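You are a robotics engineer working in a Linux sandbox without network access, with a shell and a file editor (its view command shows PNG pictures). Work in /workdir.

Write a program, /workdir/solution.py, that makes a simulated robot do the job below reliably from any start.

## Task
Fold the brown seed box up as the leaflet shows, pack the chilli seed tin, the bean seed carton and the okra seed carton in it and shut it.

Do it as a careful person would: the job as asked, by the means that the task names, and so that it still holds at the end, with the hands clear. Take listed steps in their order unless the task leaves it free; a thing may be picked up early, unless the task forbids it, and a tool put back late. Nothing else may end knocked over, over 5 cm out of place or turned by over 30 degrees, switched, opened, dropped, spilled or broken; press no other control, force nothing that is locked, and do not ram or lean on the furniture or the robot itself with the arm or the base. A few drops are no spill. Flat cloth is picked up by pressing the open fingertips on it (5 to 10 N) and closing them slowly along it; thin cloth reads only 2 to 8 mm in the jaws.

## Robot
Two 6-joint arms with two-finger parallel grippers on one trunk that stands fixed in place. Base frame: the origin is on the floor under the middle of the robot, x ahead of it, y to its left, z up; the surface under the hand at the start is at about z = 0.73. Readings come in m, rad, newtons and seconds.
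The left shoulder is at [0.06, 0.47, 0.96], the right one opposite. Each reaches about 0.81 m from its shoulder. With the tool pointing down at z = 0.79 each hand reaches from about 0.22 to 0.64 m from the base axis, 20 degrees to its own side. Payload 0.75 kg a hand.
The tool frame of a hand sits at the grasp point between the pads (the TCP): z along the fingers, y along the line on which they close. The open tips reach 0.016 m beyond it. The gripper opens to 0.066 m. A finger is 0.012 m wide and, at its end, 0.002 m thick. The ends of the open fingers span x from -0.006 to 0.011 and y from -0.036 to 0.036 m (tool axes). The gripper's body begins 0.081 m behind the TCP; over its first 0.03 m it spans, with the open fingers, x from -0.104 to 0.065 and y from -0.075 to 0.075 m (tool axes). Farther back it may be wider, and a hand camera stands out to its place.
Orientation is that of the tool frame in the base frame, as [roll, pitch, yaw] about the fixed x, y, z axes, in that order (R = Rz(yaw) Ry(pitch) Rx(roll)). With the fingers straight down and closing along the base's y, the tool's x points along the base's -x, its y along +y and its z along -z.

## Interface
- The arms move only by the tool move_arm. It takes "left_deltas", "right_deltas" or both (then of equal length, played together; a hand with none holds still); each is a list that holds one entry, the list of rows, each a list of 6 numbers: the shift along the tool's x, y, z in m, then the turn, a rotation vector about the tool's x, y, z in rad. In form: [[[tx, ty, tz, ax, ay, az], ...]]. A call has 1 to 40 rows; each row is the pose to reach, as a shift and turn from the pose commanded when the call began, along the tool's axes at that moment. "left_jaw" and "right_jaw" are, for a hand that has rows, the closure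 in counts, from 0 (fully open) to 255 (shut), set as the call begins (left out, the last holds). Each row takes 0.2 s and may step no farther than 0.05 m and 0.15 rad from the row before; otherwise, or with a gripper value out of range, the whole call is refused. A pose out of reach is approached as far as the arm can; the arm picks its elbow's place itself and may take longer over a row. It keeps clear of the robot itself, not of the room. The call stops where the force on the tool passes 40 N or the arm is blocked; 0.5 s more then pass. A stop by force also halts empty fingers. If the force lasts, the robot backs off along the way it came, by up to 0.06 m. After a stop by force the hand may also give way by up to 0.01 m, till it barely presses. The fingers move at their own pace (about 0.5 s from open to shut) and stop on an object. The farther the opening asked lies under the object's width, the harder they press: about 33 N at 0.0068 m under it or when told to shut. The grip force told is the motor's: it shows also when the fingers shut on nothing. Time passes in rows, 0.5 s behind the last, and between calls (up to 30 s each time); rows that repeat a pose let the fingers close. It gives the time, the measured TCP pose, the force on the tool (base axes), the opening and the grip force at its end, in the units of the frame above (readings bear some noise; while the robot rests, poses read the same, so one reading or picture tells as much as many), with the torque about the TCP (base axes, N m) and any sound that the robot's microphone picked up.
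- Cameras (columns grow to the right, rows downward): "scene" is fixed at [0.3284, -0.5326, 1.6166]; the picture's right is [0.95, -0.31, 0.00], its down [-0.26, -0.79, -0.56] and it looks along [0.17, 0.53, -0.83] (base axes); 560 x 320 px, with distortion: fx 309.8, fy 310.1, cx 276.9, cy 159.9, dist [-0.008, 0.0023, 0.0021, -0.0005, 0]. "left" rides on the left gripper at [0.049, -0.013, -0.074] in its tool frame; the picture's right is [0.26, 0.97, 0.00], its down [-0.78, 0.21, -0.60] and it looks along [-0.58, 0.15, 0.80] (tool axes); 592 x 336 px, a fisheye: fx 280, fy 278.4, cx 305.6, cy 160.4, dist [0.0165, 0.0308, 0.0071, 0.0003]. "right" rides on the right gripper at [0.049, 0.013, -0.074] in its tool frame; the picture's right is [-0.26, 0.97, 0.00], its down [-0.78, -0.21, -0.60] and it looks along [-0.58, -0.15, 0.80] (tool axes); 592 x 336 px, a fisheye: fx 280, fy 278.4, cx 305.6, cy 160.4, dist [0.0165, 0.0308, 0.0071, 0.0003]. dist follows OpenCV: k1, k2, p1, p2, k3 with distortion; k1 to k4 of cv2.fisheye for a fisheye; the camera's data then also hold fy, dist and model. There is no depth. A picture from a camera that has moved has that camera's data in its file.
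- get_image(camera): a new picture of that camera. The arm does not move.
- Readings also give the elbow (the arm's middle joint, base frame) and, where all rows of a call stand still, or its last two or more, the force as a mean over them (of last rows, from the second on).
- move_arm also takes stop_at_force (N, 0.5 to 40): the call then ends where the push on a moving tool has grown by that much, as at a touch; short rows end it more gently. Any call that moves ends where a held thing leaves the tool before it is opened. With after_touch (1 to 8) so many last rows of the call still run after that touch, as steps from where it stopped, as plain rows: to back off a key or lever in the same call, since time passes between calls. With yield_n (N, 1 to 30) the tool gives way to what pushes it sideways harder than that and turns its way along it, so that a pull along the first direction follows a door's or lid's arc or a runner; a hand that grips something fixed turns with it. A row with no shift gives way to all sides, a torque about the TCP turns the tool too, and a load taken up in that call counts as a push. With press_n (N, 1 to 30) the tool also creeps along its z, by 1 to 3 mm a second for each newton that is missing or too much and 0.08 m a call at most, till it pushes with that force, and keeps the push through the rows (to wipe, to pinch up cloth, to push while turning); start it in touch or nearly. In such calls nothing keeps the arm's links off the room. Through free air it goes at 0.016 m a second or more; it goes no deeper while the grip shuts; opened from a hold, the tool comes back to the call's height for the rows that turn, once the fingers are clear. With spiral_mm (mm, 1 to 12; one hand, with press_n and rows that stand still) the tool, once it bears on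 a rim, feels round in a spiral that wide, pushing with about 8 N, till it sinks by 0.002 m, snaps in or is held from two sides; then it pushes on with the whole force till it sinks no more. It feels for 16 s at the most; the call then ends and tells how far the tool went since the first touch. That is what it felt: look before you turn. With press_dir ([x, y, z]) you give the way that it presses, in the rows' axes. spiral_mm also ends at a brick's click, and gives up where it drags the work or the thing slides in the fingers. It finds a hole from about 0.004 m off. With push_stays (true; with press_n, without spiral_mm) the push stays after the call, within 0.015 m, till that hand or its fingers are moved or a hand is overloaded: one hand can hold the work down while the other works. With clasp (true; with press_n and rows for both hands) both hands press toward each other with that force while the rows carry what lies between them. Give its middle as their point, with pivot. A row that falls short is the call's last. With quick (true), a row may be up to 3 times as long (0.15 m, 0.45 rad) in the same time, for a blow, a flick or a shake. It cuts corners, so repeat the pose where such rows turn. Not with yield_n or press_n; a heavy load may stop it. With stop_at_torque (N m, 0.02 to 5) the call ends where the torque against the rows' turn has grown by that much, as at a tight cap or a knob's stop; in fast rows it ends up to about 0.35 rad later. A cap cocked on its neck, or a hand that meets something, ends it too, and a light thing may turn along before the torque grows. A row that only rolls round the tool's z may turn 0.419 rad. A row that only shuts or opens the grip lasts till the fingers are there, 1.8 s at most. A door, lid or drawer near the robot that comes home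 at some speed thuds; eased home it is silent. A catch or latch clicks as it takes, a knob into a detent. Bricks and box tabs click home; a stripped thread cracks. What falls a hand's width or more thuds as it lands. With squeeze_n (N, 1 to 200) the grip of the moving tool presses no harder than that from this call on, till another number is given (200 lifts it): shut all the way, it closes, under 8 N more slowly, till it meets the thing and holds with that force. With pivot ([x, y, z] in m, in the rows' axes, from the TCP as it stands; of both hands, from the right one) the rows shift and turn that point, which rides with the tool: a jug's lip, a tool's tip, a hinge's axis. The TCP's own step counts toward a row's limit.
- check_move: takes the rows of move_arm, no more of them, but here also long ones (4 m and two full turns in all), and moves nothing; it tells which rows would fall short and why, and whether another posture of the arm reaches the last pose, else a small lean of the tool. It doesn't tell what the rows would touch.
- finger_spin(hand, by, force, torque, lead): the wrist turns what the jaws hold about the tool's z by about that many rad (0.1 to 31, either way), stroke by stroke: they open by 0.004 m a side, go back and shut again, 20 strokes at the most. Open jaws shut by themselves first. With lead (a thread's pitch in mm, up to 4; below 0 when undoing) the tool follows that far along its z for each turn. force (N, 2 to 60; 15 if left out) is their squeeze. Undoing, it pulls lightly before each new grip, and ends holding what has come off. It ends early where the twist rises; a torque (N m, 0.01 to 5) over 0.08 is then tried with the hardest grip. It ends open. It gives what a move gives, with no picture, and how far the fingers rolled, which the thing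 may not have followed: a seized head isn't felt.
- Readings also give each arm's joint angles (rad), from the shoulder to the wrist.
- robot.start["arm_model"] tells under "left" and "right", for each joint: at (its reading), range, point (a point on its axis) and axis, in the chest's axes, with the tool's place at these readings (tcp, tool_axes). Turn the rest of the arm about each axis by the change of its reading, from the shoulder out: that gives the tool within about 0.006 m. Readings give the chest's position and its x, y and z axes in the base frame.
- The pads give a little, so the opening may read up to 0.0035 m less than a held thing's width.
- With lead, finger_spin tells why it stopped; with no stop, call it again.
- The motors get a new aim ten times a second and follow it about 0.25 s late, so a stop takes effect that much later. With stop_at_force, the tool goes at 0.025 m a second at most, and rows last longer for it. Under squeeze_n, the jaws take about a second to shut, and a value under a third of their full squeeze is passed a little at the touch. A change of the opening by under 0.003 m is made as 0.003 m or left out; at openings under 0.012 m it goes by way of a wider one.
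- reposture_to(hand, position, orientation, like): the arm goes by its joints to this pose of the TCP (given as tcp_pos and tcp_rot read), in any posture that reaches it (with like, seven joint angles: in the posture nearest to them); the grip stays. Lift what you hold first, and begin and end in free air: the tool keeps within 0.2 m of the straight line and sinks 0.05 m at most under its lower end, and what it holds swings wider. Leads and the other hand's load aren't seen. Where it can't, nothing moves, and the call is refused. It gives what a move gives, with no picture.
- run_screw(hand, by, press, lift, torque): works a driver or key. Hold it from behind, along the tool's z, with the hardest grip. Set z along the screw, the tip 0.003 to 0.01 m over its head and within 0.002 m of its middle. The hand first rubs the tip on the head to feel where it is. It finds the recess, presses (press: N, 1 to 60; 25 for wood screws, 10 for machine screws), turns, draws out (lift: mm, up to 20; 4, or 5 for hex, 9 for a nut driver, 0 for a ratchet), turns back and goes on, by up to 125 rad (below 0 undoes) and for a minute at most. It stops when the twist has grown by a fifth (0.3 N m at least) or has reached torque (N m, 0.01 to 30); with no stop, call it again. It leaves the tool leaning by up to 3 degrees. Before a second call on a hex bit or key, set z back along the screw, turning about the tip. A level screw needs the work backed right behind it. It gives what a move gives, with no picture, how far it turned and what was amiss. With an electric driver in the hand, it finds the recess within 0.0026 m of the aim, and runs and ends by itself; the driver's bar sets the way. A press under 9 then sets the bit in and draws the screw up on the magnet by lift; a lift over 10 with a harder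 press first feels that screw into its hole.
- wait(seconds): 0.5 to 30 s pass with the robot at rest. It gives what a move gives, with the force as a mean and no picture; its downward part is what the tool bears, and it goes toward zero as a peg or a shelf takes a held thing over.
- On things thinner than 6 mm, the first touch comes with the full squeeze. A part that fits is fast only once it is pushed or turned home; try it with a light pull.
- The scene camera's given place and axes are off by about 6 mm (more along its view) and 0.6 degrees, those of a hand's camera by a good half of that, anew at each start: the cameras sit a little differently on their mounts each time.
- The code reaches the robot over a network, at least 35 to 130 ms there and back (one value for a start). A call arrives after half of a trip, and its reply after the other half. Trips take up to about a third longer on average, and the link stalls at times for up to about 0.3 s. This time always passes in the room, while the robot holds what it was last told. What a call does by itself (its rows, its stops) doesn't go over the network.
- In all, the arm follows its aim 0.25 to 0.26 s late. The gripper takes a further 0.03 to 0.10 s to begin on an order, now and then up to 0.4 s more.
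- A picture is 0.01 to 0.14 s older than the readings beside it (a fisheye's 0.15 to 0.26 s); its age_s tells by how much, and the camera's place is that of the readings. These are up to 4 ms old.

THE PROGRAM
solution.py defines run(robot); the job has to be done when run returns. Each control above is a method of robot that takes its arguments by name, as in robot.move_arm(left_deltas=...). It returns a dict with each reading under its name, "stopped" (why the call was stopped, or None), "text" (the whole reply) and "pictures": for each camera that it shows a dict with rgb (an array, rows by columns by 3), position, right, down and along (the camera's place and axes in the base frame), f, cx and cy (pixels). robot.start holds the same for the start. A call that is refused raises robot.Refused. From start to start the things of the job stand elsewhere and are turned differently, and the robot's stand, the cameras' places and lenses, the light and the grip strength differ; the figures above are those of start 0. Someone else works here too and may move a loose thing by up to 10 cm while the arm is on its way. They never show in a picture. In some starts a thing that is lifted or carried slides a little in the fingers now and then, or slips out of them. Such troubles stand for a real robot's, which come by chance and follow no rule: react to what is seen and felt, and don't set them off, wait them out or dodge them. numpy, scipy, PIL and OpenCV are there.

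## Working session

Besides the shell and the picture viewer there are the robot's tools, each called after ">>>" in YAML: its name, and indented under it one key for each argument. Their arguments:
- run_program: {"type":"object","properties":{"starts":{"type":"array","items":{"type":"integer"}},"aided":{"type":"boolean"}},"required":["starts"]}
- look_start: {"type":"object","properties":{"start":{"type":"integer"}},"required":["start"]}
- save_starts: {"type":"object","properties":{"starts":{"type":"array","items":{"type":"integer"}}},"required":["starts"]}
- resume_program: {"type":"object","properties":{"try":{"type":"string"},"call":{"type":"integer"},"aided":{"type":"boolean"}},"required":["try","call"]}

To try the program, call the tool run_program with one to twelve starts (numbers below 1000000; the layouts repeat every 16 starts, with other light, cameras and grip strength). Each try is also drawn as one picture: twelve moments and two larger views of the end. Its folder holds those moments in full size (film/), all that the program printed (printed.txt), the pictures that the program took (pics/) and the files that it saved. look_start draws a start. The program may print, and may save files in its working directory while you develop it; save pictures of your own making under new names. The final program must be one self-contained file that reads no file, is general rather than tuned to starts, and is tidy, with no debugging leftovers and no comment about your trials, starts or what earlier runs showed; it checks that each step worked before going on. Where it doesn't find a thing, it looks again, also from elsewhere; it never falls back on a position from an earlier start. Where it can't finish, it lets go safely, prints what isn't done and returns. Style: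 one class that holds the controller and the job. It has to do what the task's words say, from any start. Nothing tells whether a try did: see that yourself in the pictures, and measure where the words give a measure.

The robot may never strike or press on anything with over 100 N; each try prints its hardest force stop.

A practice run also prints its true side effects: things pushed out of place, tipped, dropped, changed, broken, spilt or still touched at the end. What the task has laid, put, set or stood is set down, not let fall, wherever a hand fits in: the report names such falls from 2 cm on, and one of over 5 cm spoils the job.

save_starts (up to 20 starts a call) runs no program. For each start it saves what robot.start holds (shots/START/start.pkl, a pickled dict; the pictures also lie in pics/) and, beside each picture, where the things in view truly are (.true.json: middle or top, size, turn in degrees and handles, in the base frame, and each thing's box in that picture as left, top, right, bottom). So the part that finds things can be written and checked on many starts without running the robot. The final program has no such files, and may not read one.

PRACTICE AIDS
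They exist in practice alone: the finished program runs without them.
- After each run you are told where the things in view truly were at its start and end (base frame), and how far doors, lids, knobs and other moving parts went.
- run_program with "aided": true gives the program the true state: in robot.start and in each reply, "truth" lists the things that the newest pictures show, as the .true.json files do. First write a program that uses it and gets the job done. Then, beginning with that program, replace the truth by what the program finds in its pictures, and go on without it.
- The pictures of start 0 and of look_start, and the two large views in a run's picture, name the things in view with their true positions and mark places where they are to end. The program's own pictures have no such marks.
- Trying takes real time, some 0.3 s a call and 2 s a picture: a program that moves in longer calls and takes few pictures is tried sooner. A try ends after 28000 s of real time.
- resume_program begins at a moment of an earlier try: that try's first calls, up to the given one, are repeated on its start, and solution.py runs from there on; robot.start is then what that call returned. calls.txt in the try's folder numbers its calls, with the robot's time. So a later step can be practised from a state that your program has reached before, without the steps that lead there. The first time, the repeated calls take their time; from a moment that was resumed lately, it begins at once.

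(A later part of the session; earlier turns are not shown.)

```bash
cd /workdir && cat lib0.py kin0.py cal0.py ctl1.py geo.py
```

```text
import numpy as np, cv2, pickle, time
from scipy.spatial.transform import Rotation as Rot, Slerp
np.set_printoptions(precision=4,suppress=True,linewidth=200)
def Rx(a): return Rot.from_euler('x',a,degrees=True).as_matrix()
def Ry(a): return Rot.from_euler('y',a,degrees=True).as_matrix()
def Rz(a): return Rot.from_euler('z',a,degrees=True).as_matrix()
DOWN=np.diag([-1.,1,-1])
class Base:
    def __init__(s,robot):
        s.r=robot; s.last=robot.start
        s.cmd={h:s.pose(h) for h in ('left','right')}
    def pose(s,h):
        return np.array(s.last[h+'_tcp_pos'],float),Rot.from_euler('xyz',s.last[h+'_tcp_rot']).as_matrix()
    def rows(s,paths,jaw={},vmax=0.045,**kw):
        a={}; N={h:[] for h in paths}; cur={h:s.cmd[h] for h in paths}
        for k in range(len(next(iter(paths.values())))):
            D={h:(P[k][0]-cur[h][0],Rot.from_matrix(cur[h][1].T@P[k][1]).as_rotvec()) for h,P in paths.items()}
            m=int(max(max(np.linalg.norm(d)/vmax,np.linalg.norm(v)/0.14) for d,v in D.values()))+1
            for h,(d,v) in D.items():
                N[h]+=[(cur[h][0]+d*t,cur[h][1]@Rot.from_rotvec(v*t).as_matrix()) for t in np.arange(1,m+1)/m]; cur[h]=paths[h][k]
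        paths=N
        if len(N[h])>40:
            s.rows({h:v[:40] for h,v in N.items()},jaw,**kw)
            return s.last if s.last['stopped'] else s.rows({h:v[40:] for h,v in N.items()},jaw,**kw)
        for h,P in paths.items():
            p0,R0=s.cmd[h]
            a[h+'_deltas']=[[list(map(float,np.r_[R0.T@(p-p0),Rot.from_matrix(R0.T@R).as_rotvec()])) for p,R in P]]
            if h in jaw: a[h+'_jaw']=int(jaw[h])
        s.last=s.r.move_arm(**a,**kw)
        for h,P in paths.items(): s.cmd[h]=P[-1]
        if s.last['stopped']: s.cmd={h:s.pose(h) for h in s.cmd}
        return s.last
    def go(s,step=0.04,ang=0.13,jaw={},n=1,hold=0,kw={},**T):
        for h,(p,R) in T.items():
            p0,R0=s.cmd[h]
            n=max(n,int(np.ceil(np.linalg.norm(p-p0)/step)),int(np.ceil(Rot.from_matrix(R0.T@R).magnitude()/ang)))
        P={}
        for h,(p,R) in T.items():
            p0,R0=s.cmd[h]; v=Rot.from_matrix(R0.T@R).as_rotvec()
            P[h]=[(p0+(np.array(p)-p0)*t,R0@Rot.from_rotvec(v*t).as_matrix()) for t in list(np.arange(1,n+1)/n)+[1]*hold]
        for i in range(0,n+hold,40):
            s.rows({h:q[i:i+40] for h,q in P.items()},jaw,**kw)
            if s.last['stopped']: break
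        return s.last
    def show(s,h,tag=''):
        p,R=s.pose(h); pc,Rc=s.cmd[h]
        print(tag,h,'t',s.last['time_s'],'p',p,'err mm',(p-pc)*1e3,'rot',np.degrees(Rot.from_matrix(R@Rc.T).as_rotvec()).round(2),'F',s.last[h+'_contact_force'],'w',s.last[h+'_gripper_width'],'q',s.last[h+'_joint angles'])
class Kin:
    def __init__(s,m,chest=(0,0,0.96)):
        k=[0,1,3,4,5,6]
        s.at=np.array(m['at'])[k]; s.rng=np.array(m['range'])[k]
        s.pt=np.array(m['point'])[k]+chest; s.ax=np.array(m['axis'])[k]; s.ax/=np.linalg.norm(s.ax,axis=1)[:,None]
        s.tcp=np.array(m['tcp'])+chest; s.R=Rot.from_matrix(np.array(m['tool_axes']).T).as_matrix()
    def fk(s,q,jac=False):
        R=np.eye(3); t=np.zeros(3); A=[];P=[]
        Q=Rot.from_rotvec(s.ax*(q-s.at)[:,None]).as_matrix()
        for i in range(6):
            A.append(R@s.ax[i]);P.append(R@s.pt[i]+t)
            t=t+R@(s.pt[i]-Q[i]@s.pt[i]); R=R@Q[i]
        p=R@s.tcp+t
        if jac:
            A=np.array(A);P=np.array(P)
            return p,R@s.R,np.vstack([np.cross(A,p-P).T,A.T]),P
        return p,R@s.R
    def ik(s,p,R,q):
        q=np.array(q,float)
        for i in range(40):
            a,B,J,_=s.fk(q,True)
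            e=np.r_[p-a,Rot.from_matrix(R@B.T).as_rotvec()]
            if np.abs(e).max()<1e-5: return q,True
            d=np.linalg.solve(J.T@J+1e-6*np.eye(6),J.T@e)
            q=np.clip(q+d*min(1,0.3/np.abs(d).max()),s.rng[:,0],s.rng[:,1])
        return q,False
def q6(r,h): return np.array(r[h+'_joint angles'])[[0,1,3,4,5,6]]
def frame(z,x):
    z=np.array(z,float);z/=np.linalg.norm(z);x=np.array(x,float);x=x-z*(x@z);x/=np.linalg.norm(x)
    return np.c_[x,np.cross(z,x),z]
class Log:
    def __init__(s,r): s._r=r; s.log=[]; s.start=r.start; s.Refused=r.Refused
    def __getattr__(s,n):
        def f(**a):
            o=getattr(s._r,n)(**a); s.log.append((n,a,dict(o))); return o
        return f
    def save(s,**k): pickle.dump(dict(start=dict(s.start),log=s.log,**k),open('log.pkl','wb'))
CAL={(14, 'left'): [0.0185, -0.00156, 0.00368, -0.05454, 0.02389, -0.00926, -0.00268, 0.00165, 0.00449, 0.00364, 0.00655, 0.0002, 0.00705, -0.00183, -9e-05, 0.00522, -0.00048, -0.00116], (14, 'right'): [-0.02227, -0.00244, -0.00592, 0.07572, 0.00014, 0.03522, 0.00021, 0.00311, 0.00018, 0.0001, 0.00245, 0.00021, 0.00157, -0.00514, -0.00214, 0.01134, 0.00645, -0.00139], (12, 'left'): [0.00539, 0.00382, -0.00802, -0.01778, -0.00063, 0.02791, -0.00193, 0.00099, -0.00732, 0.00451, 0.00226, -0.00071, -0.00175, -0.00209, 0.0001, 0.00103, -0.00025, -0.00034], (12, 'right'): [0.00731, 0.00599, 0.00476, -0.02536, -0.03909, 0.00751, -0.00432, 0.00413, -0.00021, -0.00313, -0.00546, -0.00084, -0.00608, -0.00077, -0.00041, 0.00283, -0.00805, 0.00046], (11, 'left'): [-0.01128, -7e-05, 0.00795, 0.02977, 0.01227, 0.02738, 0.00196, -1e-05, -0.00244, -0.00081, -0.00417, -0.00082, 0.0034, -0.0014, -0.00062, -0.00136, -0.00553, 0.0007], (11, 'right'): [-0.00087, -0.00568, -0.00447, 0.00755, 0.02026, 0.00622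, -0.00138, 0.00017, -0.0019, -0.00154, -0.00079, 6e-05, 0.00587, -0.00188, -0.00151, 0.0103, 0.01532, -5e-05]}
ARMS={'left': {'at': [1.0828, 0.47735, 0.0, 0.94318, 0.0, 1.73486, 1.08053], 'range': [[-3.05433, 3.05433], [-1.81514, 1.22173], [0.0, 0.0], [0.03491, 3.10669], [-3.05433, 3.05433], [-1.8326, 2.19911], [-3.05433, 3.05433]], 'point': [[0.06, 0.47, -0.048], [0.06, 0.47, 0.0], [0.06, 0.47, 0.0], [0.1494, 0.3015, 0.2391], [0.2422, 0.1269, 0.269], [0.2885, 0.0396, 0.284], [0.2878, 0.0408, 0.1793]], 'axis': [[0.0, 0.0, -1.0], [0.8832, 0.4689, 0.0], [0.0, 0.0, 0.0], [0.8832, 0.4689, 0.0], [-0.4636, 0.8733, -0.1497], [0.8832, 0.4689, 0.0], [0.0064, -0.0122, 0.9999]], 'slides': [False, False, False, False, False, False, False], 'tcp': [0.2873, 0.042, 0.0843], 'tool_axes': [[-1.0, 0.0014, 0.0056], [0.0015, 0.9999, 0.0122], [-0.0056, 0.0122, -0.9999]]}, 'right': {'at': [0.67597, -0.0096, 0.0, 1.57499, -0.00157, 1.58685, 0.67597], 'range': [[-3.05433, 3.05433], [-1.81514, 1.22173], [0.0, 0.0], [0.03491, 3.10669], [-3.05433, 3.05433], [-1.8326, 2.19911], [-3.05433, 3.05433]], 'point': [[0.06, -0.47, -0.0481], [0.06, -0.47, 0.0], [0.06, -0.47, 0.0], [0.1042, -0.4346, 0.3006], [0.2602, -0.3094, 0.3016], [0.3382, -0.2469, 0.3022], [0.3375, -0.2477, 0.1975]], 'axis': [[0.0, 0.0, 1.0], [-0.6256, 0.7802, 0.0], [0.0, 0.0, 0.0], [-0.6256, 0.7802, 0.0], [0.7801, 0.6256, 0.0054], [-0.6256, 0.7802, -0.0016], [-0.0073, -0.0079, -0.9999]], 'slides': [False, False, False, False, False, False, False], 'tcp': [0.3369, -0.2485, 0.1025], 'tool_axes': [[-1.0, 0.001, 0.0065], [0.0009, 1.0, -0.0079], [-0.0066, -0.0079, -0.9999]]}}
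TIP=np.array([0.0027,0,0.0165])
def sd(a): return np.sin(np.radians(a))
def cd(a): return np.cos(np.radians(a))
def rv(v): return Rot.from_rotvec(v).as_matrix()
def lg(R): return Rot.from_matrix(R).as_rotvec()
class Ctl(Base):
    PLAY=np.array([2.6,20.5,7,3.3,3.1,3.3])*1e-3
    KP=np.array([150,265,227,78,37,10.])
    def __init__(s,robot,st=14):
        Base.__init__(s,robot)
        s.K={h:Kin(ARMS[h]) for h in s.cmd}
        s.cal={h:np.array(CAL[st,h]) for h in s.cmd}
        s.q={h:s.qm(h) for h in s.cmd}; s.dir={h:np.zeros(6) for h in s.cmd}
        s.aim={h:s.tip(h)+(np.zeros(3),) for h in s.cmd}; s.cnt={h:0 for h in s.cmd}; s.n0=0
    def keep(s,name):
        print('KEEP',name,s.n0+len(s.r.log))
        pickle.dump({k:v for k,v in s.__dict__.items() if k not in('r','K','last')}|dict(n0=s.n0+len(s.r.log)),open(f'keep_{name}.pkl','wb'))
    def qm(s,h): return s.K[h].ik(*s.pose(h),q6(s.last,h))[0]
    def ftrue(s,h,q):
        c=s.cal[h];K=s.K[h];p,R=K.fk(q+c[:6]);Q=rv(c[15:]);return K.pt[1]+c[12:15]+Q@(p+R@TIP-K.pt[1]),Q@R
    def itrue(s,h,p,R,q):
        c=s.cal[h];K=s.K[h];Q=rv(c[15:]).T;q,ok=K.ik(K.pt[1]+Q@(p-R@TIP-K.pt[1]-c[12:15]),Q@R,q+c[:6]);return q-c[:6],ok
    def tip(s,h): return s.ftrue(h,s.qm(h))
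    def force(s,h,off=0):
        t,R,J,_=s.K[h].fk(s.qm(h),True); tau=J.T@np.r_[s.last[h+'_contact_force'],s.last[h+'_torque']]
        A=(J[:3]+np.cross(J[3:].T,R@(TIP+off)).T).T; w=1/(s.PLAY*s.KP+0.08)
        return np.linalg.lstsq(A*w[:,None],tau*w,rcond=None)[0]
    def comp(s,h,p,R,F):
        K=s.K[h]; q,ok=s.itrue(h,p,R,s.q[h])
        if not ok: raise RuntimeError(f'reach {h} {p} {q}')
        s.sing=min(getattr(s,'sing',9),abs(q[4]))
        s.dir[h]=np.clip(s.dir[h]+(q-s.q[h])/0.002,-1,1); s.q[h]=q
        t,_,J,P=K.fk(q,True)
        M=[(1,(P[1]+P[2])/2,0.8),(2,(P[2]+P[4])/2,0.74),(5,(P[4]+t)/2,0.75)]
        g=np.array([sum(m*np.cross(c-P[j],[0,0,-9.81])@J[3:,j] for k,c,m in M if k>=j) for j in range(6)])
        return K.fk(q+s.dir[h]*s.PLAY-g*[0,3.4e-3,2.2e-3,0,0,0]+J[:3].T@F/s.KP)
    def play(s,paths,jaw={},free=(),**kw):
        n=len(next(iter(paths.values())))
        P={h:[s.comp(h,*x) for x in v] for h,v in paths.items()}
        if 'DRY' in globals(): s.r._r.dry(s,paths,jaw)
        for i in range(0,n,40):
            s.rows({h:v[i:i+40] for h,v in P.items()},{h:np.clip(round(255*(1-w/66)),0,255) for h,w in jaw.items()},**kw)
            x=[l for l in s.last['text'].split('\n') if not l.startswith(('left_','right_','chest','time','truth','stops so far'))and 'allow' not in l]
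            if x: print('NOTE',[l[:200] for l in x]); s.cnt={h:0 for h in s.cmd}; free=()
            if any('sound' not in l and 'heard' not in l and 'click' not in l for l in x) and getattr(s,'strict',1): s.st('abort','left','right'); s.pic('left','right'); raise SystemError
        if s.sing<0.15: print('sing',round(s.sing,2))
        s.sing=9
        for h,v in paths.items():
            s.aim[h]=v[-1]
            if free is True or h in free:
                s.cnt[h]+=1; K=s.K[h]; g=max(0.3,1/s.cnt[h]); a,A=K.fk(s.q[h]); m,M=s.pose(h)
                s.cmd[h]=(s.cmd[h][0]+g*(m-a),rv(g*lg(M@A.T))@s.cmd[h][1])
    def full(s,t,prev):
        t=t if isinstance(t,tuple) else (t,)
        F=t[2] if len(t)>2 else 0
        return np.array(t[0],float),prev[1] if len(t)<2 or t[1] is None else t[1],np.array([0,0,-F]) if np.isscalar(F) else np.array(F)
    def mv(s,step=0.025,ang=0.09,jaw={},n=1,hold=0,free=(),kw={},**T):
        T={h:t if isinstance(t,list) else [t] for h,t in T.items()}; P={h:[] for h in T}; cur=dict(s.aim)
        for k in range(max(map(len,T.values()))):
            nx={h:s.full(t[k],cur[h]) if k<len(t) else cur[h] for h,t in T.items()}
            m=max([n]+[int(np.ceil(max(np.linalg.norm(nx[h][0]-cur[h][0])/step,np.linalg.norm(lg(cur[h][1].T@nx[h][1]))/ang))) for h in T])
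            for h in T:
                (p0,R0,F0),(p,R,F)=cur[h],nx[h]; v=lg(R0.T@R)
                P[h]+=[(p0+(p-p0)*t,R0@rv(v*t),F0+(F-F0)*t) for t in np.arange(1,m+1)/m]; cur[h]=nx[h]
        s.play({h:v+v[-1:]*hold for h,v in P.items()},jaw,free,**kw)
    def mvq(s,jaw={},hold=1,**T):
        n=1; Q={}
        for h,t in T.items():
            best=None
            for r in (-2,0,2):
                q,ok=s.itrue(h,t[0],t[1],np.array([.8,.5,1.3,0,1.2,r]))
                if ok and q[4]>0 and (best is None or abs(q[5]-s.q[h][5])<abs(best[5]-s.q[h][5])): best=q
            if best is None: raise RuntimeError(f'reach {h} {t[0]} {q}')
            q=Q[h]=best
            while True:
                P=[s.K[h].fk(s.q[h]+(q-s.q[h])*t) for t in np.arange(n+1)/n]
                if all(np.linalg.norm(a[0]-c[0])<0.028 and Rot.from_matrix(a[1].T@c[1]).magnitude()<0.1 for a,c in zip(P,P[1:])): break
                n+=1+n//5
        s.play({h:[s.ftrue(h,s.q[h]+(q-s.q[h])*t)+(np.zeros(3),) for t in list(np.arange(1,n+1)/n)+[1]*hold] for h,q in Q.items()},jaw,True)
    def tr(s):
        s.TR=getattr(s,'TR',{})|{t['name'].replace('brown seed box','').strip():t for t in s.last.get('truth',[])}; return s.TR
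    def say(s,**a):
        if 'DRY' in globals(): s.r._r.set(a)
    def st(s,tag,*hs):
        if 'DRY' in globals(): return print('--',tag)
        T=s.tr()
        if 'wall top' in T and 'inner wall' in T:
            d=(np.array(T['inner wall']['handles'][0])-T['inner wall']['pivot'])@s.B[1]; T['wall top']=dict(T['wall top'],now=(np.degrees(np.arctan2(d[2],-d[1]))+45)%360-45-T['inner wall']['now']-T['front wall']['now'])
        o=f'{tag} #{s.n0+len(s.r.log)}'; f=lambda v,d=0:','.join(f'{x:.{d}f}' for x in v)
        for h in hs:
            p=s.tip(h)[0]; o+=f" | {h[0]} {f((p-s.B[0])@s.B[1]*1e3,1)} e {f((p-s.aim[h][0])@s.B[1]*1e3)} F {f(np.array(s.last[h+'_contact_force'])@s.B[1])} w{s.last[h+'_gripper_width']*1e3:.1f}"
        if '' in T: o+=f" | box {f((np.array(T['']['centre'])-s.B[0])@s.B[1]*1e3)} y{T['']['yaw']:.0f} t{T['']['tilt']:.0f}"
        o+=' '+' '.join(f"{''.join(w[0] for w in n.split())}={t['now']:.0f}" for n,t in sorted(T.items()) if abs(t.get('now',0)-s.__dict__.setdefault('shown',{}).get(n,0))>1.2 and not s.shown.update({n:t['now']}))
        print(o)
    def boxtruth(s):
        t=s.tr()['']; s.B=(np.array([*t['centre'][:2],0.73]),Rz(t['yaw']))
    def W(s,x,y,z): return s.B[0]+s.B[1]@np.array([x,y,z])*1e-3
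    def O(s,z,x): return s.B[1]@frame(z,x)
    def pic(s,*cs):
        for c in cs: r=s.r.get_image(camera=c)
        if 'truth' in r: s.last=dict(s.last,truth=r['truth'])
def run(robot):
    robot=Log(robot); b=Ctl(robot)
    if 'KEPT' in globals(): b.__dict__.update(pickle.loads(KEPT))
    import sys,traceback
    o=sys.stdout; sys.stdout=open('out.txt','w')
    try: exp(b)
    except Exception: traceback.print_exc(file=sys.stdout,limit=4)
    finally: sys.stdout.close(); sys.stdout=o; robot.save()
def _rect(x,y0,y1): return [(-x,y0),(x,y0),(x,y1),(-x,y1)]
PAN={'base':(None,None,None,_rect(91.5,-71.5,71.5)),
 'front wall':('base',(0,-71.5),(-1,0),_rect(89,-119.5,-71.5)),
 'wall top':('front wall',(0,-119.5),(-1,0),_rect(88.2,-126.5,-119.5)),
 'inner wall':('wall top',(0,-126.5),(-1,0),_rect(88.2,-171,-126.5)),
 'back wall':('base',(0,71.5),(1,0),_rect(89,71.5,119.5)),
 'lid':('back wall',(0,119.5),(1,0),_rect(87,119.5,252.5)),
 'lid flap':('lid',(0,252.5),(1,0),[(-82,252.5),(82,252.5),(70.5,292.5),(-70.5,292.5)])}
for _s,_n in((1,'right '),(-1,'left ')):
    _m=lambda P:[(x*_s,y) for x,y in P][::_s]
    PAN[_n+'side']=('base',(91.5*_s,0),(0,-_s),_m([(91.5,-68),(138.7,-68),(138.7,68),(91.5,68)]))
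    PAN[_n+'front ear']=(_n+'side',(0,-68),(-1,0),_m([(94,-126.7),(127.5,-126.7),(138.7,-106.5),(138.7,-68),(94,-68)]))
    PAN[_n+'back ear']=(_n+'side',(0,68),(1,0),_m([(94,68),(138.7,68),(138.7,103),(127.5,124.6),(94,124.6)]))
    PAN[_n+'lid wing']=('lid',(87*_s,0),(0,-_s),_m([(87,126),(96,126.5),(106,135),(115.6,147.5),(126.3,170),(126.3,231),(87,246.5)]))
def frames(ang):
    T={'base':(np.eye(3),np.zeros(3))}
    for n,(par,c,ax,_) in PAN.items():
        if par:
            R,t=T[par]; Q=Rot.from_rotvec(np.r_[ax,0]*np.radians(ang.get(n,0))).as_matrix(); c=np.r_[c,1.5]
            T[n]=(R@Q,t+R@(c-Q@c))
    return T
def _box(x,y,d,st=6):
    g=np.stack(np.meshgrid(*[np.linspace(a,b,max(2,int(abs(b-a)/st)+1)) for a,b in(x,y,d)],indexing='ij'),-1).reshape(-1,3); return g*[1,1,-1]
def gripper(w):
    G={'rail':_box((-28,22),(-62,62),(97,127),4),'mount':_box((-28,22),(-42-w/2,42+w/2),(82,100),4),'cam':_box((20,62),(-25,25),(78,127),4),'dummy':_box((-107,-25),(-25,25),(97,127),4),'wrist':_box((-35,30),(-35,35),(127,240),10)}
    for s in(1,-1):
        G['f+' if s>0 else 'f-']=np.array([(x,s*(w/2+y),-d) for d in np.arange(0,97,2.5) for x in np.linspace(-4.9-.344*min(d,62),4.9+.213*min(d,70),2+int(d/10)) for y in(.09*min(d,60),2.5+.39*min(d,60))])
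    return G
def touches(T,p,R,w,m=1.0):
    out=set()
    for g,P in gripper(w).items():
        X=p+P@R.T
        if X[:,2].min()<(-3 if g[0]=='f' else 22): out.add(f'{g}:z')
        for n,(Q,t) in T.items():
            L=(X-t)@Q; L=L[np.abs(L[:,2]-1.5)<1.5+m]
            if len(L):
                A=np.array(PAN[n][3]);D=np.roll(A,-1,0)-A;D/=np.linalg.norm(D,axis=1)[:,None]
                if (((L[:,None,1]-A[:,1])*D[:,0]-(L[:,None,0]-A[:,0])*D[:,1])>-m).all(1).any(): out.add(g+':'+''.join(x[0] for x in n.split()))
    return out
import functools
gripper=functools.lru_cache(None)(gripper)
```

```bash
cd /workdir && cat h1.py
```

```text
H={1:'right',-1:'left'}
V=lambda *a:np.array(a,float)
def PO(b,s,p,tilt,w=0,F=0,yaw=0,roll=0,lean=0,flip=0,d=0):
    """mirror-symmetric pose; tool leans by tilt with tips pointing to -x (yaw 0) / +y (yaw 90); roll 0: closing axis in the vertical plane; w: opening, the lower finger is the point"""
    R=Rz(-yaw)@frame([-sd(tilt),0,-cd(tilt)],[0,-1,0])@Ry(-lean)@Rz(roll)
    p=np.array(p,float)+R[:,1]*(w/2+2.5*np.sign(w))+R[:,2]*d; R=R@Rz(180*flip); F=V(0,0,-F) if np.isscalar(F) else np.array(F)
    if s<0: M=np.diag([-1,1,1]); p=M@p; F=M@F; R=M@R@np.diag([1,-1,1])
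    return b.W(*p),b.B[1]@R,b.B[1]@F
def go(b,s,T,w=None,**k): b.mv(**{H[s]:T},jaw={} if w is None else {H[s]:w},**k)
def both(b,f,w=None,**k): b.mv(**{H[s]:f(s) for s in H},jaw={} if w is None else {h:w for h in H.values()},**k)
def wait(b,t):
    while t>0: b.last=b.r.wait(seconds=min(t,30)); t-=30
def lift(b,s,name,E,n,C,ax,hold,tilt,yaw=0,Fp=12,Ft=3,A=36,w=30,N=22,hy=0,ht=30,vm=.002,F0=None,dn=2,lean=0,flip=0):
    E=V(*E,0);n=V(*n,0);C=V(*C,0);ax=V(*ax,0); h=H[s]; F0=F0 or Fp
    P=lambda p,F=0:PO(b,s,p+V(0,0,4.9*abs(sd(lean)))-n*(2.5*cd(tilt)+4.9*abs(n@V(sd(yaw),cd(yaw),0))),tilt,w,F,yaw,lean=lean,flip=flip); Q=lambda z,F=0:PO(b,-s,(-hold[0],hold[1],z),ht,0,F,hy); Z=V(0,0,1)
    def pr():
        p,R=b.tip(h); p=(p+R@V(0,-s*b.last[h+'_gripper_width']/2,0)-b.B[0])@b.B[1]*1e3*[s,1,1]; a=b.tr()[name]['now']
        p=rv(-ax*np.radians(a))@(p-C-1.5*Z)+C+1.5*Z-E
        print(f'{a:.0f}deg r{p@n:.1f} z{p[2]:.1f}',(np.array(b.last[h+'_contact_force'])@b.B[1]*[s,1,1]).round(),end=' | ')
    b.mv(**{H[s]:[P(E-5*n+75*Z),P(E-5*n+12*Z)],H[-s]:[Q(75),Q(15)]},jaw={H[s]:w,H[-s]:0},free=True,hold=1)
    if name not in b.tr(): b.pic(h)
    b.mv(**{H[s]:[P(E-5*n+3*Z),P(E-5*n,dn)],H[-s]:[Q(3),Q(3,N)]},n=2); print(name,tilt,yaw,F0,Fp,vm,end=': '); pr()
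    go(b,s,[P(E,2*n-dn*Z),P(E,F0*n-dn*Z)],n=3); pr()
    T=[]
    for a in [1,2]+list(range(4,A+1,2)):
        R=rv(ax*np.radians(a)); T.append(P(C+R@(E-C),R@((F0+(Fp-F0)*min(1,a/24))*n+Ft*Z*(a/36)**.7)))
    go(b,s,T[:7],kw=dict(vmax=vm)); pr(); go(b,s,T[7:13],kw=dict(vmax=vm)); pr(); go(b,s,T[13:],kw=dict(vmax=vm)); pr()
    p=C+R@(E-C)
    b.mv(**{h:[P(p),P(p-14*n),P(V(*p[:2],75)-14*n)],H[-s]:[Q(3,N),Q(3),Q(8),Q(75)]},n=2); b.st('\n   rest'); b.boxtruth()
    return b.tr()[name]['now']>2
def ear(b,s,e,A=150):
    h=H[s]
    def P(a,z): return PO(b,s,V(91.5,68*e,1.5)+Ry(4)@V(-40*sd(a),40*e*cd(a),z),4,roll=(180+a if e<0 else -a))
    Q=lambda z,F=0:PO(b,-s,(70,175,z),30,0,F,0) if s<0 else PO(b,-s,(45,150 if e<0 else -105,z),24,0,F,25 if e<0 else 0)
    b.mvq(**{H[k]:PO(b,k,(190,0,100),25)[:2] for k in H})
    b.mvq(**{h:P(-12,85)[:2]},jaw={h:36}); go(b,-s,Q(85),0)
    b.mv(**{h:P(-12,28),H[-s]:Q(15)},free=True,hold=1)
    b.mv(**{h:P(-12,28),H[-s]:[Q(3),Q(3,14)]},n=2,jaw={h:0})
    go(b,s,[P(a,28) for a in np.linspace(-12,A,20)],ang=.2)
    wait(b,4); b.say(**{h[0]+'bf'[e<0]+'e':90})
    go(b,s,[P(130,28),P(110,28),P(95,28)],ang=.14)
    b.mv(**{h:[P(95,28),P(95,30),P(95,55),P(95,85)],H[-s]:[Q(3,14),Q(3,14),Q(3,14),Q(3),Q(8),Q(85)]},n=2,jaw={h:20}); b.st(' rest'); b.boxtruth()
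def MP(b,s,p,R,F=0):
    F=V(0,0,-F) if np.isscalar(F) else np.array(F); p=np.array(p,float)
    if s<0: M=np.diag([-1,1,1]); p=M@p; F=M@F; R=M@R@np.diag([1,-1,1])
    return b.W(*p),b.B[1]@R,b.B[1]@F
def slide(b,pts,goal,N=16):
    c0,R0=b.B; a0=np.degrees(lg(R0)[2]); da=(goal[2]-a0+180)%360-180; c1=V(*goal[:2],.73)
    O={s:frame([sd(8),s*sd(20),-cd(20)],[-1,0,0]) for s in H}
    X=lambda s,t,z:c0+(c1-c0)*t+Rz(a0+da*t)@V(*pts[s],z)*1e-3
    b.mvq(**{H[s]:(X(s,0,90),O[s]) for s in H},jaw={h:0 for h in H.values()})
    both(b,lambda s:(X(s,0,15),O[s]),free=True,hold=1)
    both(b,lambda s:[(X(s,0,3),O[s]),(X(s,0,3),O[s],N)],n=2)
    def Fv(s,t): v=X(s,t+.01,3)-X(s,t,3); return v/np.linalg.norm(v)*.4*N+V(0,0,-N)
    for t0 in (0,.25,.5,.75):
        both(b,lambda s:[(X(s,t,3),O[s],Fv(s,t)) for t in np.linspace(t0,t0+.25,4)],step=.008); b.boxtruth(); b.st('slid','left','right')
    b.B=(c1,Rz(goal[2]))
    both(b,lambda s:[(X(s,1,3),O[s]),(X(s,1,8),O[s]),(X(s,1,90),O[s])],n=2); b.st('slide')
    if 'DRY' in globals(): b.tr()[''].update(centre=c1,yaw=goal[2])
    b.boxtruth()
def fork(b,s,p,n,tilt,yaw,w,F=0,flip=0):
    """lower finger's inner face at p, closing axis as near to n as can be"""
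    z=Rz(-yaw)@V(-sd(tilt),0,-cd(tilt)); y=-(n-z*(n@z)); y/=np.linalg.norm(y)
    return MP(b,s,p-y*w/2,np.c_[np.cross(y,z),y,z]@Rz(180*(1-flip)),F)
nn=lambda a:V(0,sd(a),cd(a)); uu=lambda a:V(0,-cd(a),sd(a))
def rehold(b,s,Q,N,z=80):
    p,R=b.tip(H[s]); R=b.aim[H[s]][1]
    go(b,s,[(p,R),(p+V(0,0,.006),R),(V(*p[:2],.73+z*1e-3),R),Q(z)],n=2); go(b,s,Q(20),0,free=(H[s],),hold=1); go(b,s,[Q(3),Q(3,N)],n=2); b.boxtruth()

def drag(b,s,goal):
    o=H[s]; G=lambda z,up=0,t=2:PO(b,s,V(91.5,20,1.5+up)+Ry(t)@V(0,0,z),t)
    b.mvq(**{H[s]:PO(b,s,(150,0,110),25)[:2] for s in H})
    go(b,s,G(85),25); go(b,s,G(28),free=True,hold=1); go(b,s,G(28),0,n=4); go(b,s,G(28,8),n=3)
    b.B=(V(*goal[:2],.73),Rz(goal[2])); go(b,s,[G(28,8),G(28,1)],step=.01); go(b,s,[G(28,1),G(45),G(85)],20,n=3); b.st('drag')
    if 'DRY' in globals(): b.tr()[''].update(centre=b.B[0],yaw=goal[2])
    b.boxtruth()
def front_up(b,s=-1):
    h=H[s];o=H[-s]; G=lambda z,up=0:PO(b,-s,V(-52,-70,2+z+up),22,roll=-87)
    A=lambda a,x,dz=0,F=0,r=75:fork(b,s,V(x,-71.5-r*cd(a),1.5+r*sd(a))+nn(a)*dz,nn(a),40,0,30,nn(a)*F)
    Q=lambda z,F=0:PO(b,-s,(0,-15,z),20,0,F)
    b.mvq(**{o:G(85)[:2],h:A(0,140,80)[:2]},jaw={o:25,h:30})
    b.mv(**{o:G(26),h:[A(0,110,40),A(0,105,10)]},free=True,hold=1)
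    go(b,-s,G(26),0,n=4); go(b,-s,G(26,15),n=4)
    go(b,s,[A(0,100,1),A(0,80,1)],n=3)
    go(b,-s,G(26,2),n=3); go(b,-s,[G(26,2),G(45),G(85)],20,n=3)
    go(b,-s,[Q(85),Q(15)],0,free=(o,),hold=1); go(b,-s,[Q(3),Q(3,18)],n=2); b.st('hold',h,o); b.boxtruth()
    go(b,s,[A(a,77,-5,4*(a/90)**.6) for a in range(10,51,5)]+[A(a,76,-4,3) for a in range(55,86,5)]); b.st('85',h); wait(b,4)
    go(b,s,[A(a,78,-4) for a in range(80,44,-5)]+[A(45,110,-4),A(60,120,-4,r=120)]); b.say(fw=48); b.st('rest'); b.boxtruth()
def precrease(b,light,s=-1):
    h=H[s];o=H[-s]; X=-2
    rehold(b,-s,lambda z,F=0:PO(b,-s,(70,112,z),28,0,F,20),20)
    def K(th,wt,iw=0,r=-4,F=0,dn=0):
        p=V(X,-71.5,1.5)+48*uu(th)+7*uu(th+wt)+r*uu(th+wt+iw)+dn*nn(th+wt+iw)
        return MP(b,s,p,Rx(90-th-wt-iw-6*min((wt+iw)/20,1))@frame([-sd(27),0,-cd(27)],[-1,0,0]),F)
    R0=K(80,0)[1]
    go(b,s,(b.W(-X,-135,110),R0),40); go(b,s,(b.W(-X,-135,62),R0),free=(h,),hold=1)
    go(b,s,K(80,0,r=22,dn=17),step=.01); b.say(fw=80)
    if light:
        go(b,s,K(80,0,r=22),0,n=3,hold=3)
        go(b,s,[K(80-38*min(1,t*1.6),0,light*t,22,F=-6*min(1,2*t)*nn(80-38*min(1,t*1.6))) for t in np.linspace(0,1,8)]); b.st('c3',h)
        go(b,s,[K(42+38*t,0,light*(1-t),22) for t in np.linspace(0,1,8)])
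    go(b,s,[K(80,0,r=22),K(80,0)],16,n=3); go(b,s,K(80,0),0,n=4); b.st('deep',h)
    for t0,t1 in((0,.3),(.3,.6),(.6,1)):
        th=lambda t:np.interp(t,[.25,.7],[80,48])
        go(b,s,[K(th(t),92*t) for t in np.linspace(t0,t1,8)]); b.say(fw=th(t1),wt=92*t1); b.st('c',h)
    wait(b,5); b.st('w',h)
    go(b,s,[K(48,92-42*t) for t in np.linspace(0,1,8)]); b.say(fw=48,wt=52)
    go(b,s,[K(48,50),K(48,50,r=65)],25,n=4); b.pic(h); b.st('rest',h)
def rollover(b,s=-1,g0=56):
    h=H[s];o=H[-s]; Q=lambda z,F=0:PO(b,-s,(48,15,z),18,0,F); X=30
    go(b,s,PO(b,s,(X+30,-110,115),15,roll=90)); rehold(b,-s,Q,24)
    def S(th,ga,r=32,off=0,N=None):
        wt=min(ga,80); a=th+ga; lean=np.interp(a,[100,180,270],[20,10,-20]); N=np.interp(a,[105,150,200,270],[0,4,8,6]) if N is None else N
        p=V(X,-71.5,1.5)+48*uu(th)+7*uu(th+wt)+r*uu(a)-nn(a)*(off+1.5+4.9*abs(sd(a+lean)))
        return PO(b,s,p,17,0,N*nn(a)+uu(a)*np.interp(a,[150,180,250,270],[0,2,3,2]),lean=lean)
    b.mvq(**{h:PO(b,s,(X,-125,115),15,lean=20)[:2]},jaw={h:0}); go(b,s,S(48,g0,off=18),free=(h,),hold=1)
    go(b,s,[S(t,g0+(t-48)*.3) for t in range(48,89,5)]); b.st('up',h)
    for g0,g1 in ((70,85),(85,100),(100,120),(120,140),(140,160),(160,172),(172,184)):
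        go(b,s,[S(89,x) for x in np.linspace(g0,g1,7)]); b.st(f'g{g1}',h)
    b.pic(h); b.keep('in')
    go(b,s,[S(89,170,N=0),PO(b,s,(X,-30,30),15,lean=-20),PO(b,s,(X,-10,80),15,lean=-20)],n=4); b.st('off',h); b.pic(h)
def roll2(b,s=-1,wt0=55,iw0=37,wt1=85,X=10,tilt=14):
    h=H[s];o=H[-s]; Q=lambda z,F=0:PO(b,-s,(52,20,z),20,0,F); w=50
    go(b,s,PO(b,s,(X+30,-90,125),15,roll=90)); rehold(b,-s,Q,20)
    O=lambda lean:Rx(lean)@frame([-sd(tilt),0,-cd(tilt)],[-1,0,0])
    def S(th,wt,a,r=33,off=0,N=None):
        lean=np.interp(a,[100,150],[18,0]); N=np.interp(a,[105,150,200,250],[0,3,7,8]) if N is None else N
        p=V(X,-71.5,1.5)+48*uu(th)+7*uu(th+wt)+r*uu(a)-nn(a)*(off+1.5+2.5*max(0,sd(a)))
        return MP(b,s,p-Rx(lean)@V(0,w/2,0),O(lean),N*nn(a))
    a0=48+wt0+iw0
    b.mvq(**{h:MP(b,s,(X,-125,120),O(10))[:2]},jaw={h:w}); go(b,s,S(48,wt0,a0,off=18,N=0),free=(h,),hold=1)
    a1=a0+53
    go(b,s,[S(48+41*t,wt0+5*t,a0+(a1-a0)*t) for t in np.linspace(0,1,9)]); b.st('up',h); b.say(fw=89,wt=85,iw=65)
    f=lambda t:S(89,wt0+5+(wt1-wt0-5)*t,a1+(245-a1)*t,33+4*t)
    for t in (0,.33,.67):
        go(b,s,[f(x) for x in np.linspace(t,t+.33,7)]); b.st(f'g{t}',h)
    b.keep('in')
    P=lambda z,lean=0,F=0:MP(b,s,V(X,-68+z*sd(-lean),z),O(lean),F)
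    go(b,s,P(16),0,n=4,hold=3); b.st('pinch',h); b.pic(h); b.keep('pinch')
    return P
def park(b,w=0): b.mvq(**{H[k]:PO(b,k,(190,60,110),25)[:2] for k in H},jaw={h:w for h in H.values()})
def settruth(b):
    if 'DRY' in globals(): b.tr()[''].update(centre=b.B[0],yaw=np.degrees(lg(b.B[1])[2]))
    b.boxtruth()
def float_lid(b,goal,A=32,s=-1):
    h=H[s];o=H[-s]; O=frame([-sd(14),0,-cd(14)],[-1,0,0]); C=V(0,119.5,1.5)
    G=lambda z,up=0,a=0:MP(b,s,C+Rx(-a)@(V(5,-68,z+up)-C),Rx(-a)@O)
    Q=lambda z,F=0:PO(b,-s,(40,150,z),25,0,F)
    b.mvq(**{h:G(90)[:2],o:Q(110)[:2]},jaw={h:30,o:0}); go(b,s,G(22),free=True,hold=1); go(b,s,G(22),0,n=4); go(b,s,G(22,5),n=2)
    b.B=(V(*goal[:2],.73),Rz(goal[2])); go(b,s,[G(22,5),G(22)],step=.01); b.st('drag',h); settruth(b)
    go(b,-s,[Q(80),Q(15)],free=(o,),hold=1); go(b,-s,[Q(3),Q(3,12)],n=2)
    go(b,s,[G(22,0,a) for a in np.linspace(0,A,8)],hold=1); b.st('tilt',h); wait(b,3); b.st('w')
    go(b,s,[G(22,0,a) for a in np.linspace(A,12,4)]); go(b,-s,[Q(3),Q(8),Q(80)],n=2)
    go(b,s,[G(22,0,6),G(22)]); go(b,s,[G(22),G(45),G(90)],30,n=3); b.say(l=12); b.st('float'); b.boxtruth()
def flap(b,s=1,A=178):
    h=H[s];o=H[-s]; u=lambda a:V(0,cd(a),sd(a)); n=lambda a:V(0,-sd(a),cd(a))
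    K=lambda a,x,dz=0,F=0,r=28:fork(b,s,V(x,252.5,1.5)+r*u(a)+n(a)*dz,n(min(a,85)),np.interp(a,[60,130],[48,36]),0,64,n(a)*F)
    Q=lambda z,F=0:PO(b,-s,(15,170,z),32,0,F,45)
    b.mvq(**{h:K(0,125,90)[:2],o:Q(90)[:2]},jaw={h:64,o:0})
    b.mv(**{h:K(0,130,8),o:Q(35)},free=True,hold=1); go(b,-s,Q(12),n=2); b.say(l=10); go(b,s,[K(0,90,2),K(0,59,1)],n=3); b.st('under',h); b.say(l=0)
    go(b,-s,[Q(3),Q(3,22)],n=4); b.st('held',h,o)
    N=lambda a:np.interp(a,[0,15,40,100],[0,5,4,3.5])
    for a0,a1 in ((20,40),(40,70),(70,A)):
        go(b,s,[K(a,np.interp(a,[30,90],[57,54]),np.interp(a,[20,50,90,150],[-9,-7,-2,-5]),N(a)) for a in np.linspace(a0,a1,6)]); b.say(lf=a1); b.st(f'a{a1}',h)
    wait(b,5); b.st('w',h)
    go(b,s,[K(a,54,-4) for a in range(A-10,44,-10)]+[K(45,110,-4,r=40),K(70,110,-4,r=90)]); b.say(lf=58)
    go(b,-s,[Q(3),Q(18),Q(90)],n=2); b.say(l=14); b.st('rest'); b.boxtruth()
def wing(b,s,A=100):
    h=H[s];o=H[-s]; Q=lambda z,F=0:PO(b,-s,(20,160,z),30,0,F,45 if s>0 else 15)
    P=lambda x,z,F=0,t=48:PO(b,s,(x,200,z),t,60,F,0 if s>0 else 15)
    b.mvq(**{h:P(165,90)[:2],o:Q(100)[:2]},jaw={h:60,o:0})
    b.mv(**{h:[P(165,10),P(150,5)],o:Q(45)},free=True,hold=1); go(b,s,[P(135,2),P(113,2)],n=3); b.st('under',h); b.say(l=0)
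    go(b,-s,[Q(3),Q(3,18)],n=4); b.st('held',h,o)
    K=lambda a,r=28,k=1:P(87+r*cd(a)+2*sd(a),r*sd(a)+max(0,-4*cd(a)),Ry(-a)@V(0,0,k*np.interp(a,[0,30,90,170],[0,3,5,7])),np.interp(a,[60,130],[48,36]))
    go(b,s,[K(20),K(35),K(50)]+[K(a) for a in np.linspace(65,A,8)],n=2); b.st('top',h,o); wait(b,4); go(b,s,[K(a,k=0) for a in np.linspace(A,80,6)])
    b.mv(**{h:[K(70,k=0),P(115,35),P(130,85)],o:[Q(3,18),Q(3),Q(18),Q(100)]},n=2); b.say(**{h[0]+'lw':55,'l':14}); b.st('rest'); b.boxtruth()
def wings_over(b,A=150,N=11):
    P=lambda s,a,N,r=28:PO(b,s,(87+r*cd(a)+4*sd(a),190,1.5+r*sd(a)-2.5*cd(a)+np.interp(a,[70,110],[10,0])),32,0,Ry(-a)@V(0,0,N),0 if s>0 else 20)
    b.mvq(**{H[s]:P(s,45,0,100)[:2] for s in H},jaw={h:0 for h in H.values()})
    both(b,lambda s:P(s,15,0,55),free=True,hold=1)
    both(b,lambda s:[P(s,a,np.interp(a,[45,90,130,A],[0,4,6,N])) for a in range(45,A+1,5)],hold=1); b.st('in','left','right'); wait(b,5); b.say(llw=88,rlw=88)
    both(b,lambda s:[P(s,a,0) for a in range(A-10,59,-10)]+[P(s,55,0,100)],hold=1); b.st('rest'); b.boxtruth()
def lidpt(bw,l,u,d=0):
    e=lambda a:V(0,cd(a),sd(a)); return V(0,71.5,1.5)+48*e(bw)+u*e(bw+l)+d*e(bw+l+90)
def back_up(b,s=1,A=100):
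    h=H[s];o=H[-s]; n=lambda a:V(0,-sd(a),cd(a))
    K=lambda bw,l,x,d,F=0,u=95:fork(b,s,V(x,0,0)+lidpt(bw,l,u,d),n(min(bw+l,85)),np.interp(bw+l,[50,105,150],[48,36,20]),0,60,n(bw+l)*F)
    Q=lambda z,F=0:PO(b,-s,(30,-32,z),18,0,F,20,roll=90)
    b.mvq(**{h:K(0,0,150,90)[:2],o:Q(90)[:2]},jaw={h:60,o:0})
    b.mv(**{h:K(0,0,150,8),o:Q(15)},free=True,hold=1); go(b,-s,[Q(3),Q(3,20)],n=2)
    go(b,s,[K(0,0,110,1),K(0,0,75,1)],n=3); b.st('under',h)
    for a0,a1 in ((0,25),(25,50),(50,75),(75,A)):
        go(b,s,[K(a,15,np.interp(a,[10,70],[74,68]),np.interp(a,[10,70],[-9,-2]),2) for a in np.linspace(a0,a1,6)]); b.say(bw=a1); b.st(f'a{a1}',h)
    wait(b,4); b.st('w',h)
    return K,Q
def redrag(b,goal):
    O=frame([-sd(14),0,-cd(14)],[-1,0,0]); G=lambda z:MP(b,-1,V(5,-68,z),O)
    b.mvq(left=G(90)[:2],right=PO(b,1,(220,120,130),25)[:2],jaw={'left':30,'right':0}); go(b,-1,G(22),free=True,hold=1); go(b,-1,G(22),0,n=4); go(b,-1,G(27),n=2)
    b.B=(V(*goal[:2],.73),Rz(goal[2])); go(b,-1,[G(27),G(22)],step=.01); go(b,-1,[G(22),G(45),G(90)],30,n=3); settruth(b)
def shut(b,s=1):
    h=H[s];o=H[-s]; Q=lambda x,y,z,lean,Fy=0,t=15:MP(b,-s,(x,y,z),Rx(lean)@frame([-sd(t),0,-cd(t)],[1,0,0]),V(0,Fy,0))
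    def K(bw,l,F=0,D=0,u=100,x=62,lean=None,w=0,d=-2,Fy=0):
        a=bw+l; t=np.interp(a,[70,130],[48,14]); lean=np.interp(a,[30,60,120,158],[8,0,0,-22]) if lean is None else lean
        return MP(b,s,V(x,2.5*sd(a),4.9*sd(t))+lidpt(bw,l,u,d)-Rx(lean)@V(0,w/2,0),Rx(lean)@frame([-sd(t),0,-cd(t)],[-1,0,0]),V(0,-sd(a),cd(a))*F+V(0,Fy,-D))
    b.mvq(**{o:Q(-10,-95,100,18)[:2],h:K(12,20,x=140,u=90)[:2]},jaw={o:0,h:0}); go(b,-s,Q(-15,-88,35,18),free=True,hold=1); go(b,-s,Q(-15,-77,35,18),n=3); b.st('held',o); go(b,s,[K(12,20,u=90),K(25,20,u=92),K(38,20)])
    for bw,l,F,D,u,x in ((50,20,1,0,100,62),(65,27,1,0,100,55),(80,34,1,0,100,45),(90,40,1,0,100,35),(91,55,1,0,105,30),(90,68,1,0,120,25)):
        go(b,s,K(bw,l,F,D,u,x),n=5); b.st(f'{bw},{l}',h); b.say(bw=bw,l=l)
        if l==40: go(b,-s,[Q(-10,-90,35,18),Q(130,-90,60,10),Q(200,-20,90,0,t=25),Q(190,120,80,0,t=25),Q(60,115,45,-8,t=28)]); b.st('away')
    b.boxtruth(); go(b,-s,Q(-15,92,38,-10,t=28),free=(o,),hold=1); go(b,-s,Q(-15,78,38,-10,t=28),n=3); b.st('stop',o)
    def T(e,f,d=29,U=95,Fy=0,D=0):
        U=np.interp(f,[50,110],[95,80]); a,c=133-U+d*cd(f)+1.5,d*sd(f)+1.5; w=np.hypot(a,c)
        return K(90,90-e,1,D,U,25,np.degrees(np.arctan2(c,a))-e,w,Fy=Fy),w
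    go(b,s,*T(22,0,25),n=4); b.pic(h); b.st('open',h); b.keep('tuck')
    for f in (50,70,90,110):
        go(b,s,*T(22,f,Fy=max(0,f-55)/55*3),n=4); b.st(f'f{f}',h); b.say(lf=f)
    b.pic(h)
    for e in (17,12,9): go(b,s,T(e,108,Fy=3)[0],n=4); b.st(f'e{e}',h); b.say(l=90-e)
    D=lambda l,d=-2,F=0,u=85:K(90,l,0,F,u,25,-18,54,d)
    go(b,s,D(82,F=2),n=5); b.st('off',h); b.say(l=84)
    go(b,s,D(90,-2,5),n=3); b.say(l=90,lf=90); b.st('5',h); go(b,s,D(90,-2,14),n=3); wait(b,6); b.st('14',h)
    go(b,-s,[Q(-15,92,38,-10,t=28),Q(100,110,120,0,t=25)]); go(b,s,[D(90),D(90,-10),D(90,-100)],n=3); b.pic(h,o); b.st('end'); wait(b,30); b.st('30s'); wait(b,30); b.st('60s'); b.keep('end')
def pack(b,name,s,at,close,tilt,wid):
    h=H[s]; t=b.tr()[name]; c=V(*t['centre'][:2],.73)
    R1=b.B[1]@(frame([-s*sd(tilt),0,-cd(tilt)],[s,0,0]) if close=='y' else frame([0,0,-1],[0,-1,0]))
    a1=np.degrees(np.arctan2(R1[1,1],R1[0,1])); R0=R1 if s<0 else Rz((t['yaw']+90-a1+90)%180-90)@R1; Z=lambda z:V(0,0,z*1e-3)
    b.mvq(**{h:(c+Z(90),R0)},jaw={h:66}); go(b,s,(c+Z(30),R0),free=(h,),hold=1); go(b,s,(c+Z(6),R0),n=3); go(b,s,(c+Z(6),R0),0,n=8,kw=dict(squeeze_n=6)); b.st('grip',h)
    go(b,s,(c+Z(90),R0)); b.mvq(**{h:(b.W(*at,90),R1)}); go(b,s,(b.W(*at,25),R1),free=(h,),hold=1); go(b,s,(b.W(*at,9),R1),n=3)
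    go(b,s,(b.W(*at,9),R1),wid+7,n=3,kw=dict(squeeze_n=200)); go(b,s,(b.W(*at,100),R1)); b.pic(h); b.st('put',h); print((np.array(b.tr()[name]['centre'])-b.B[0])@b.B[1]*1e3)
    b.mvq(**{h:PO(b,s,(220,0,130),15)[:2]})
```

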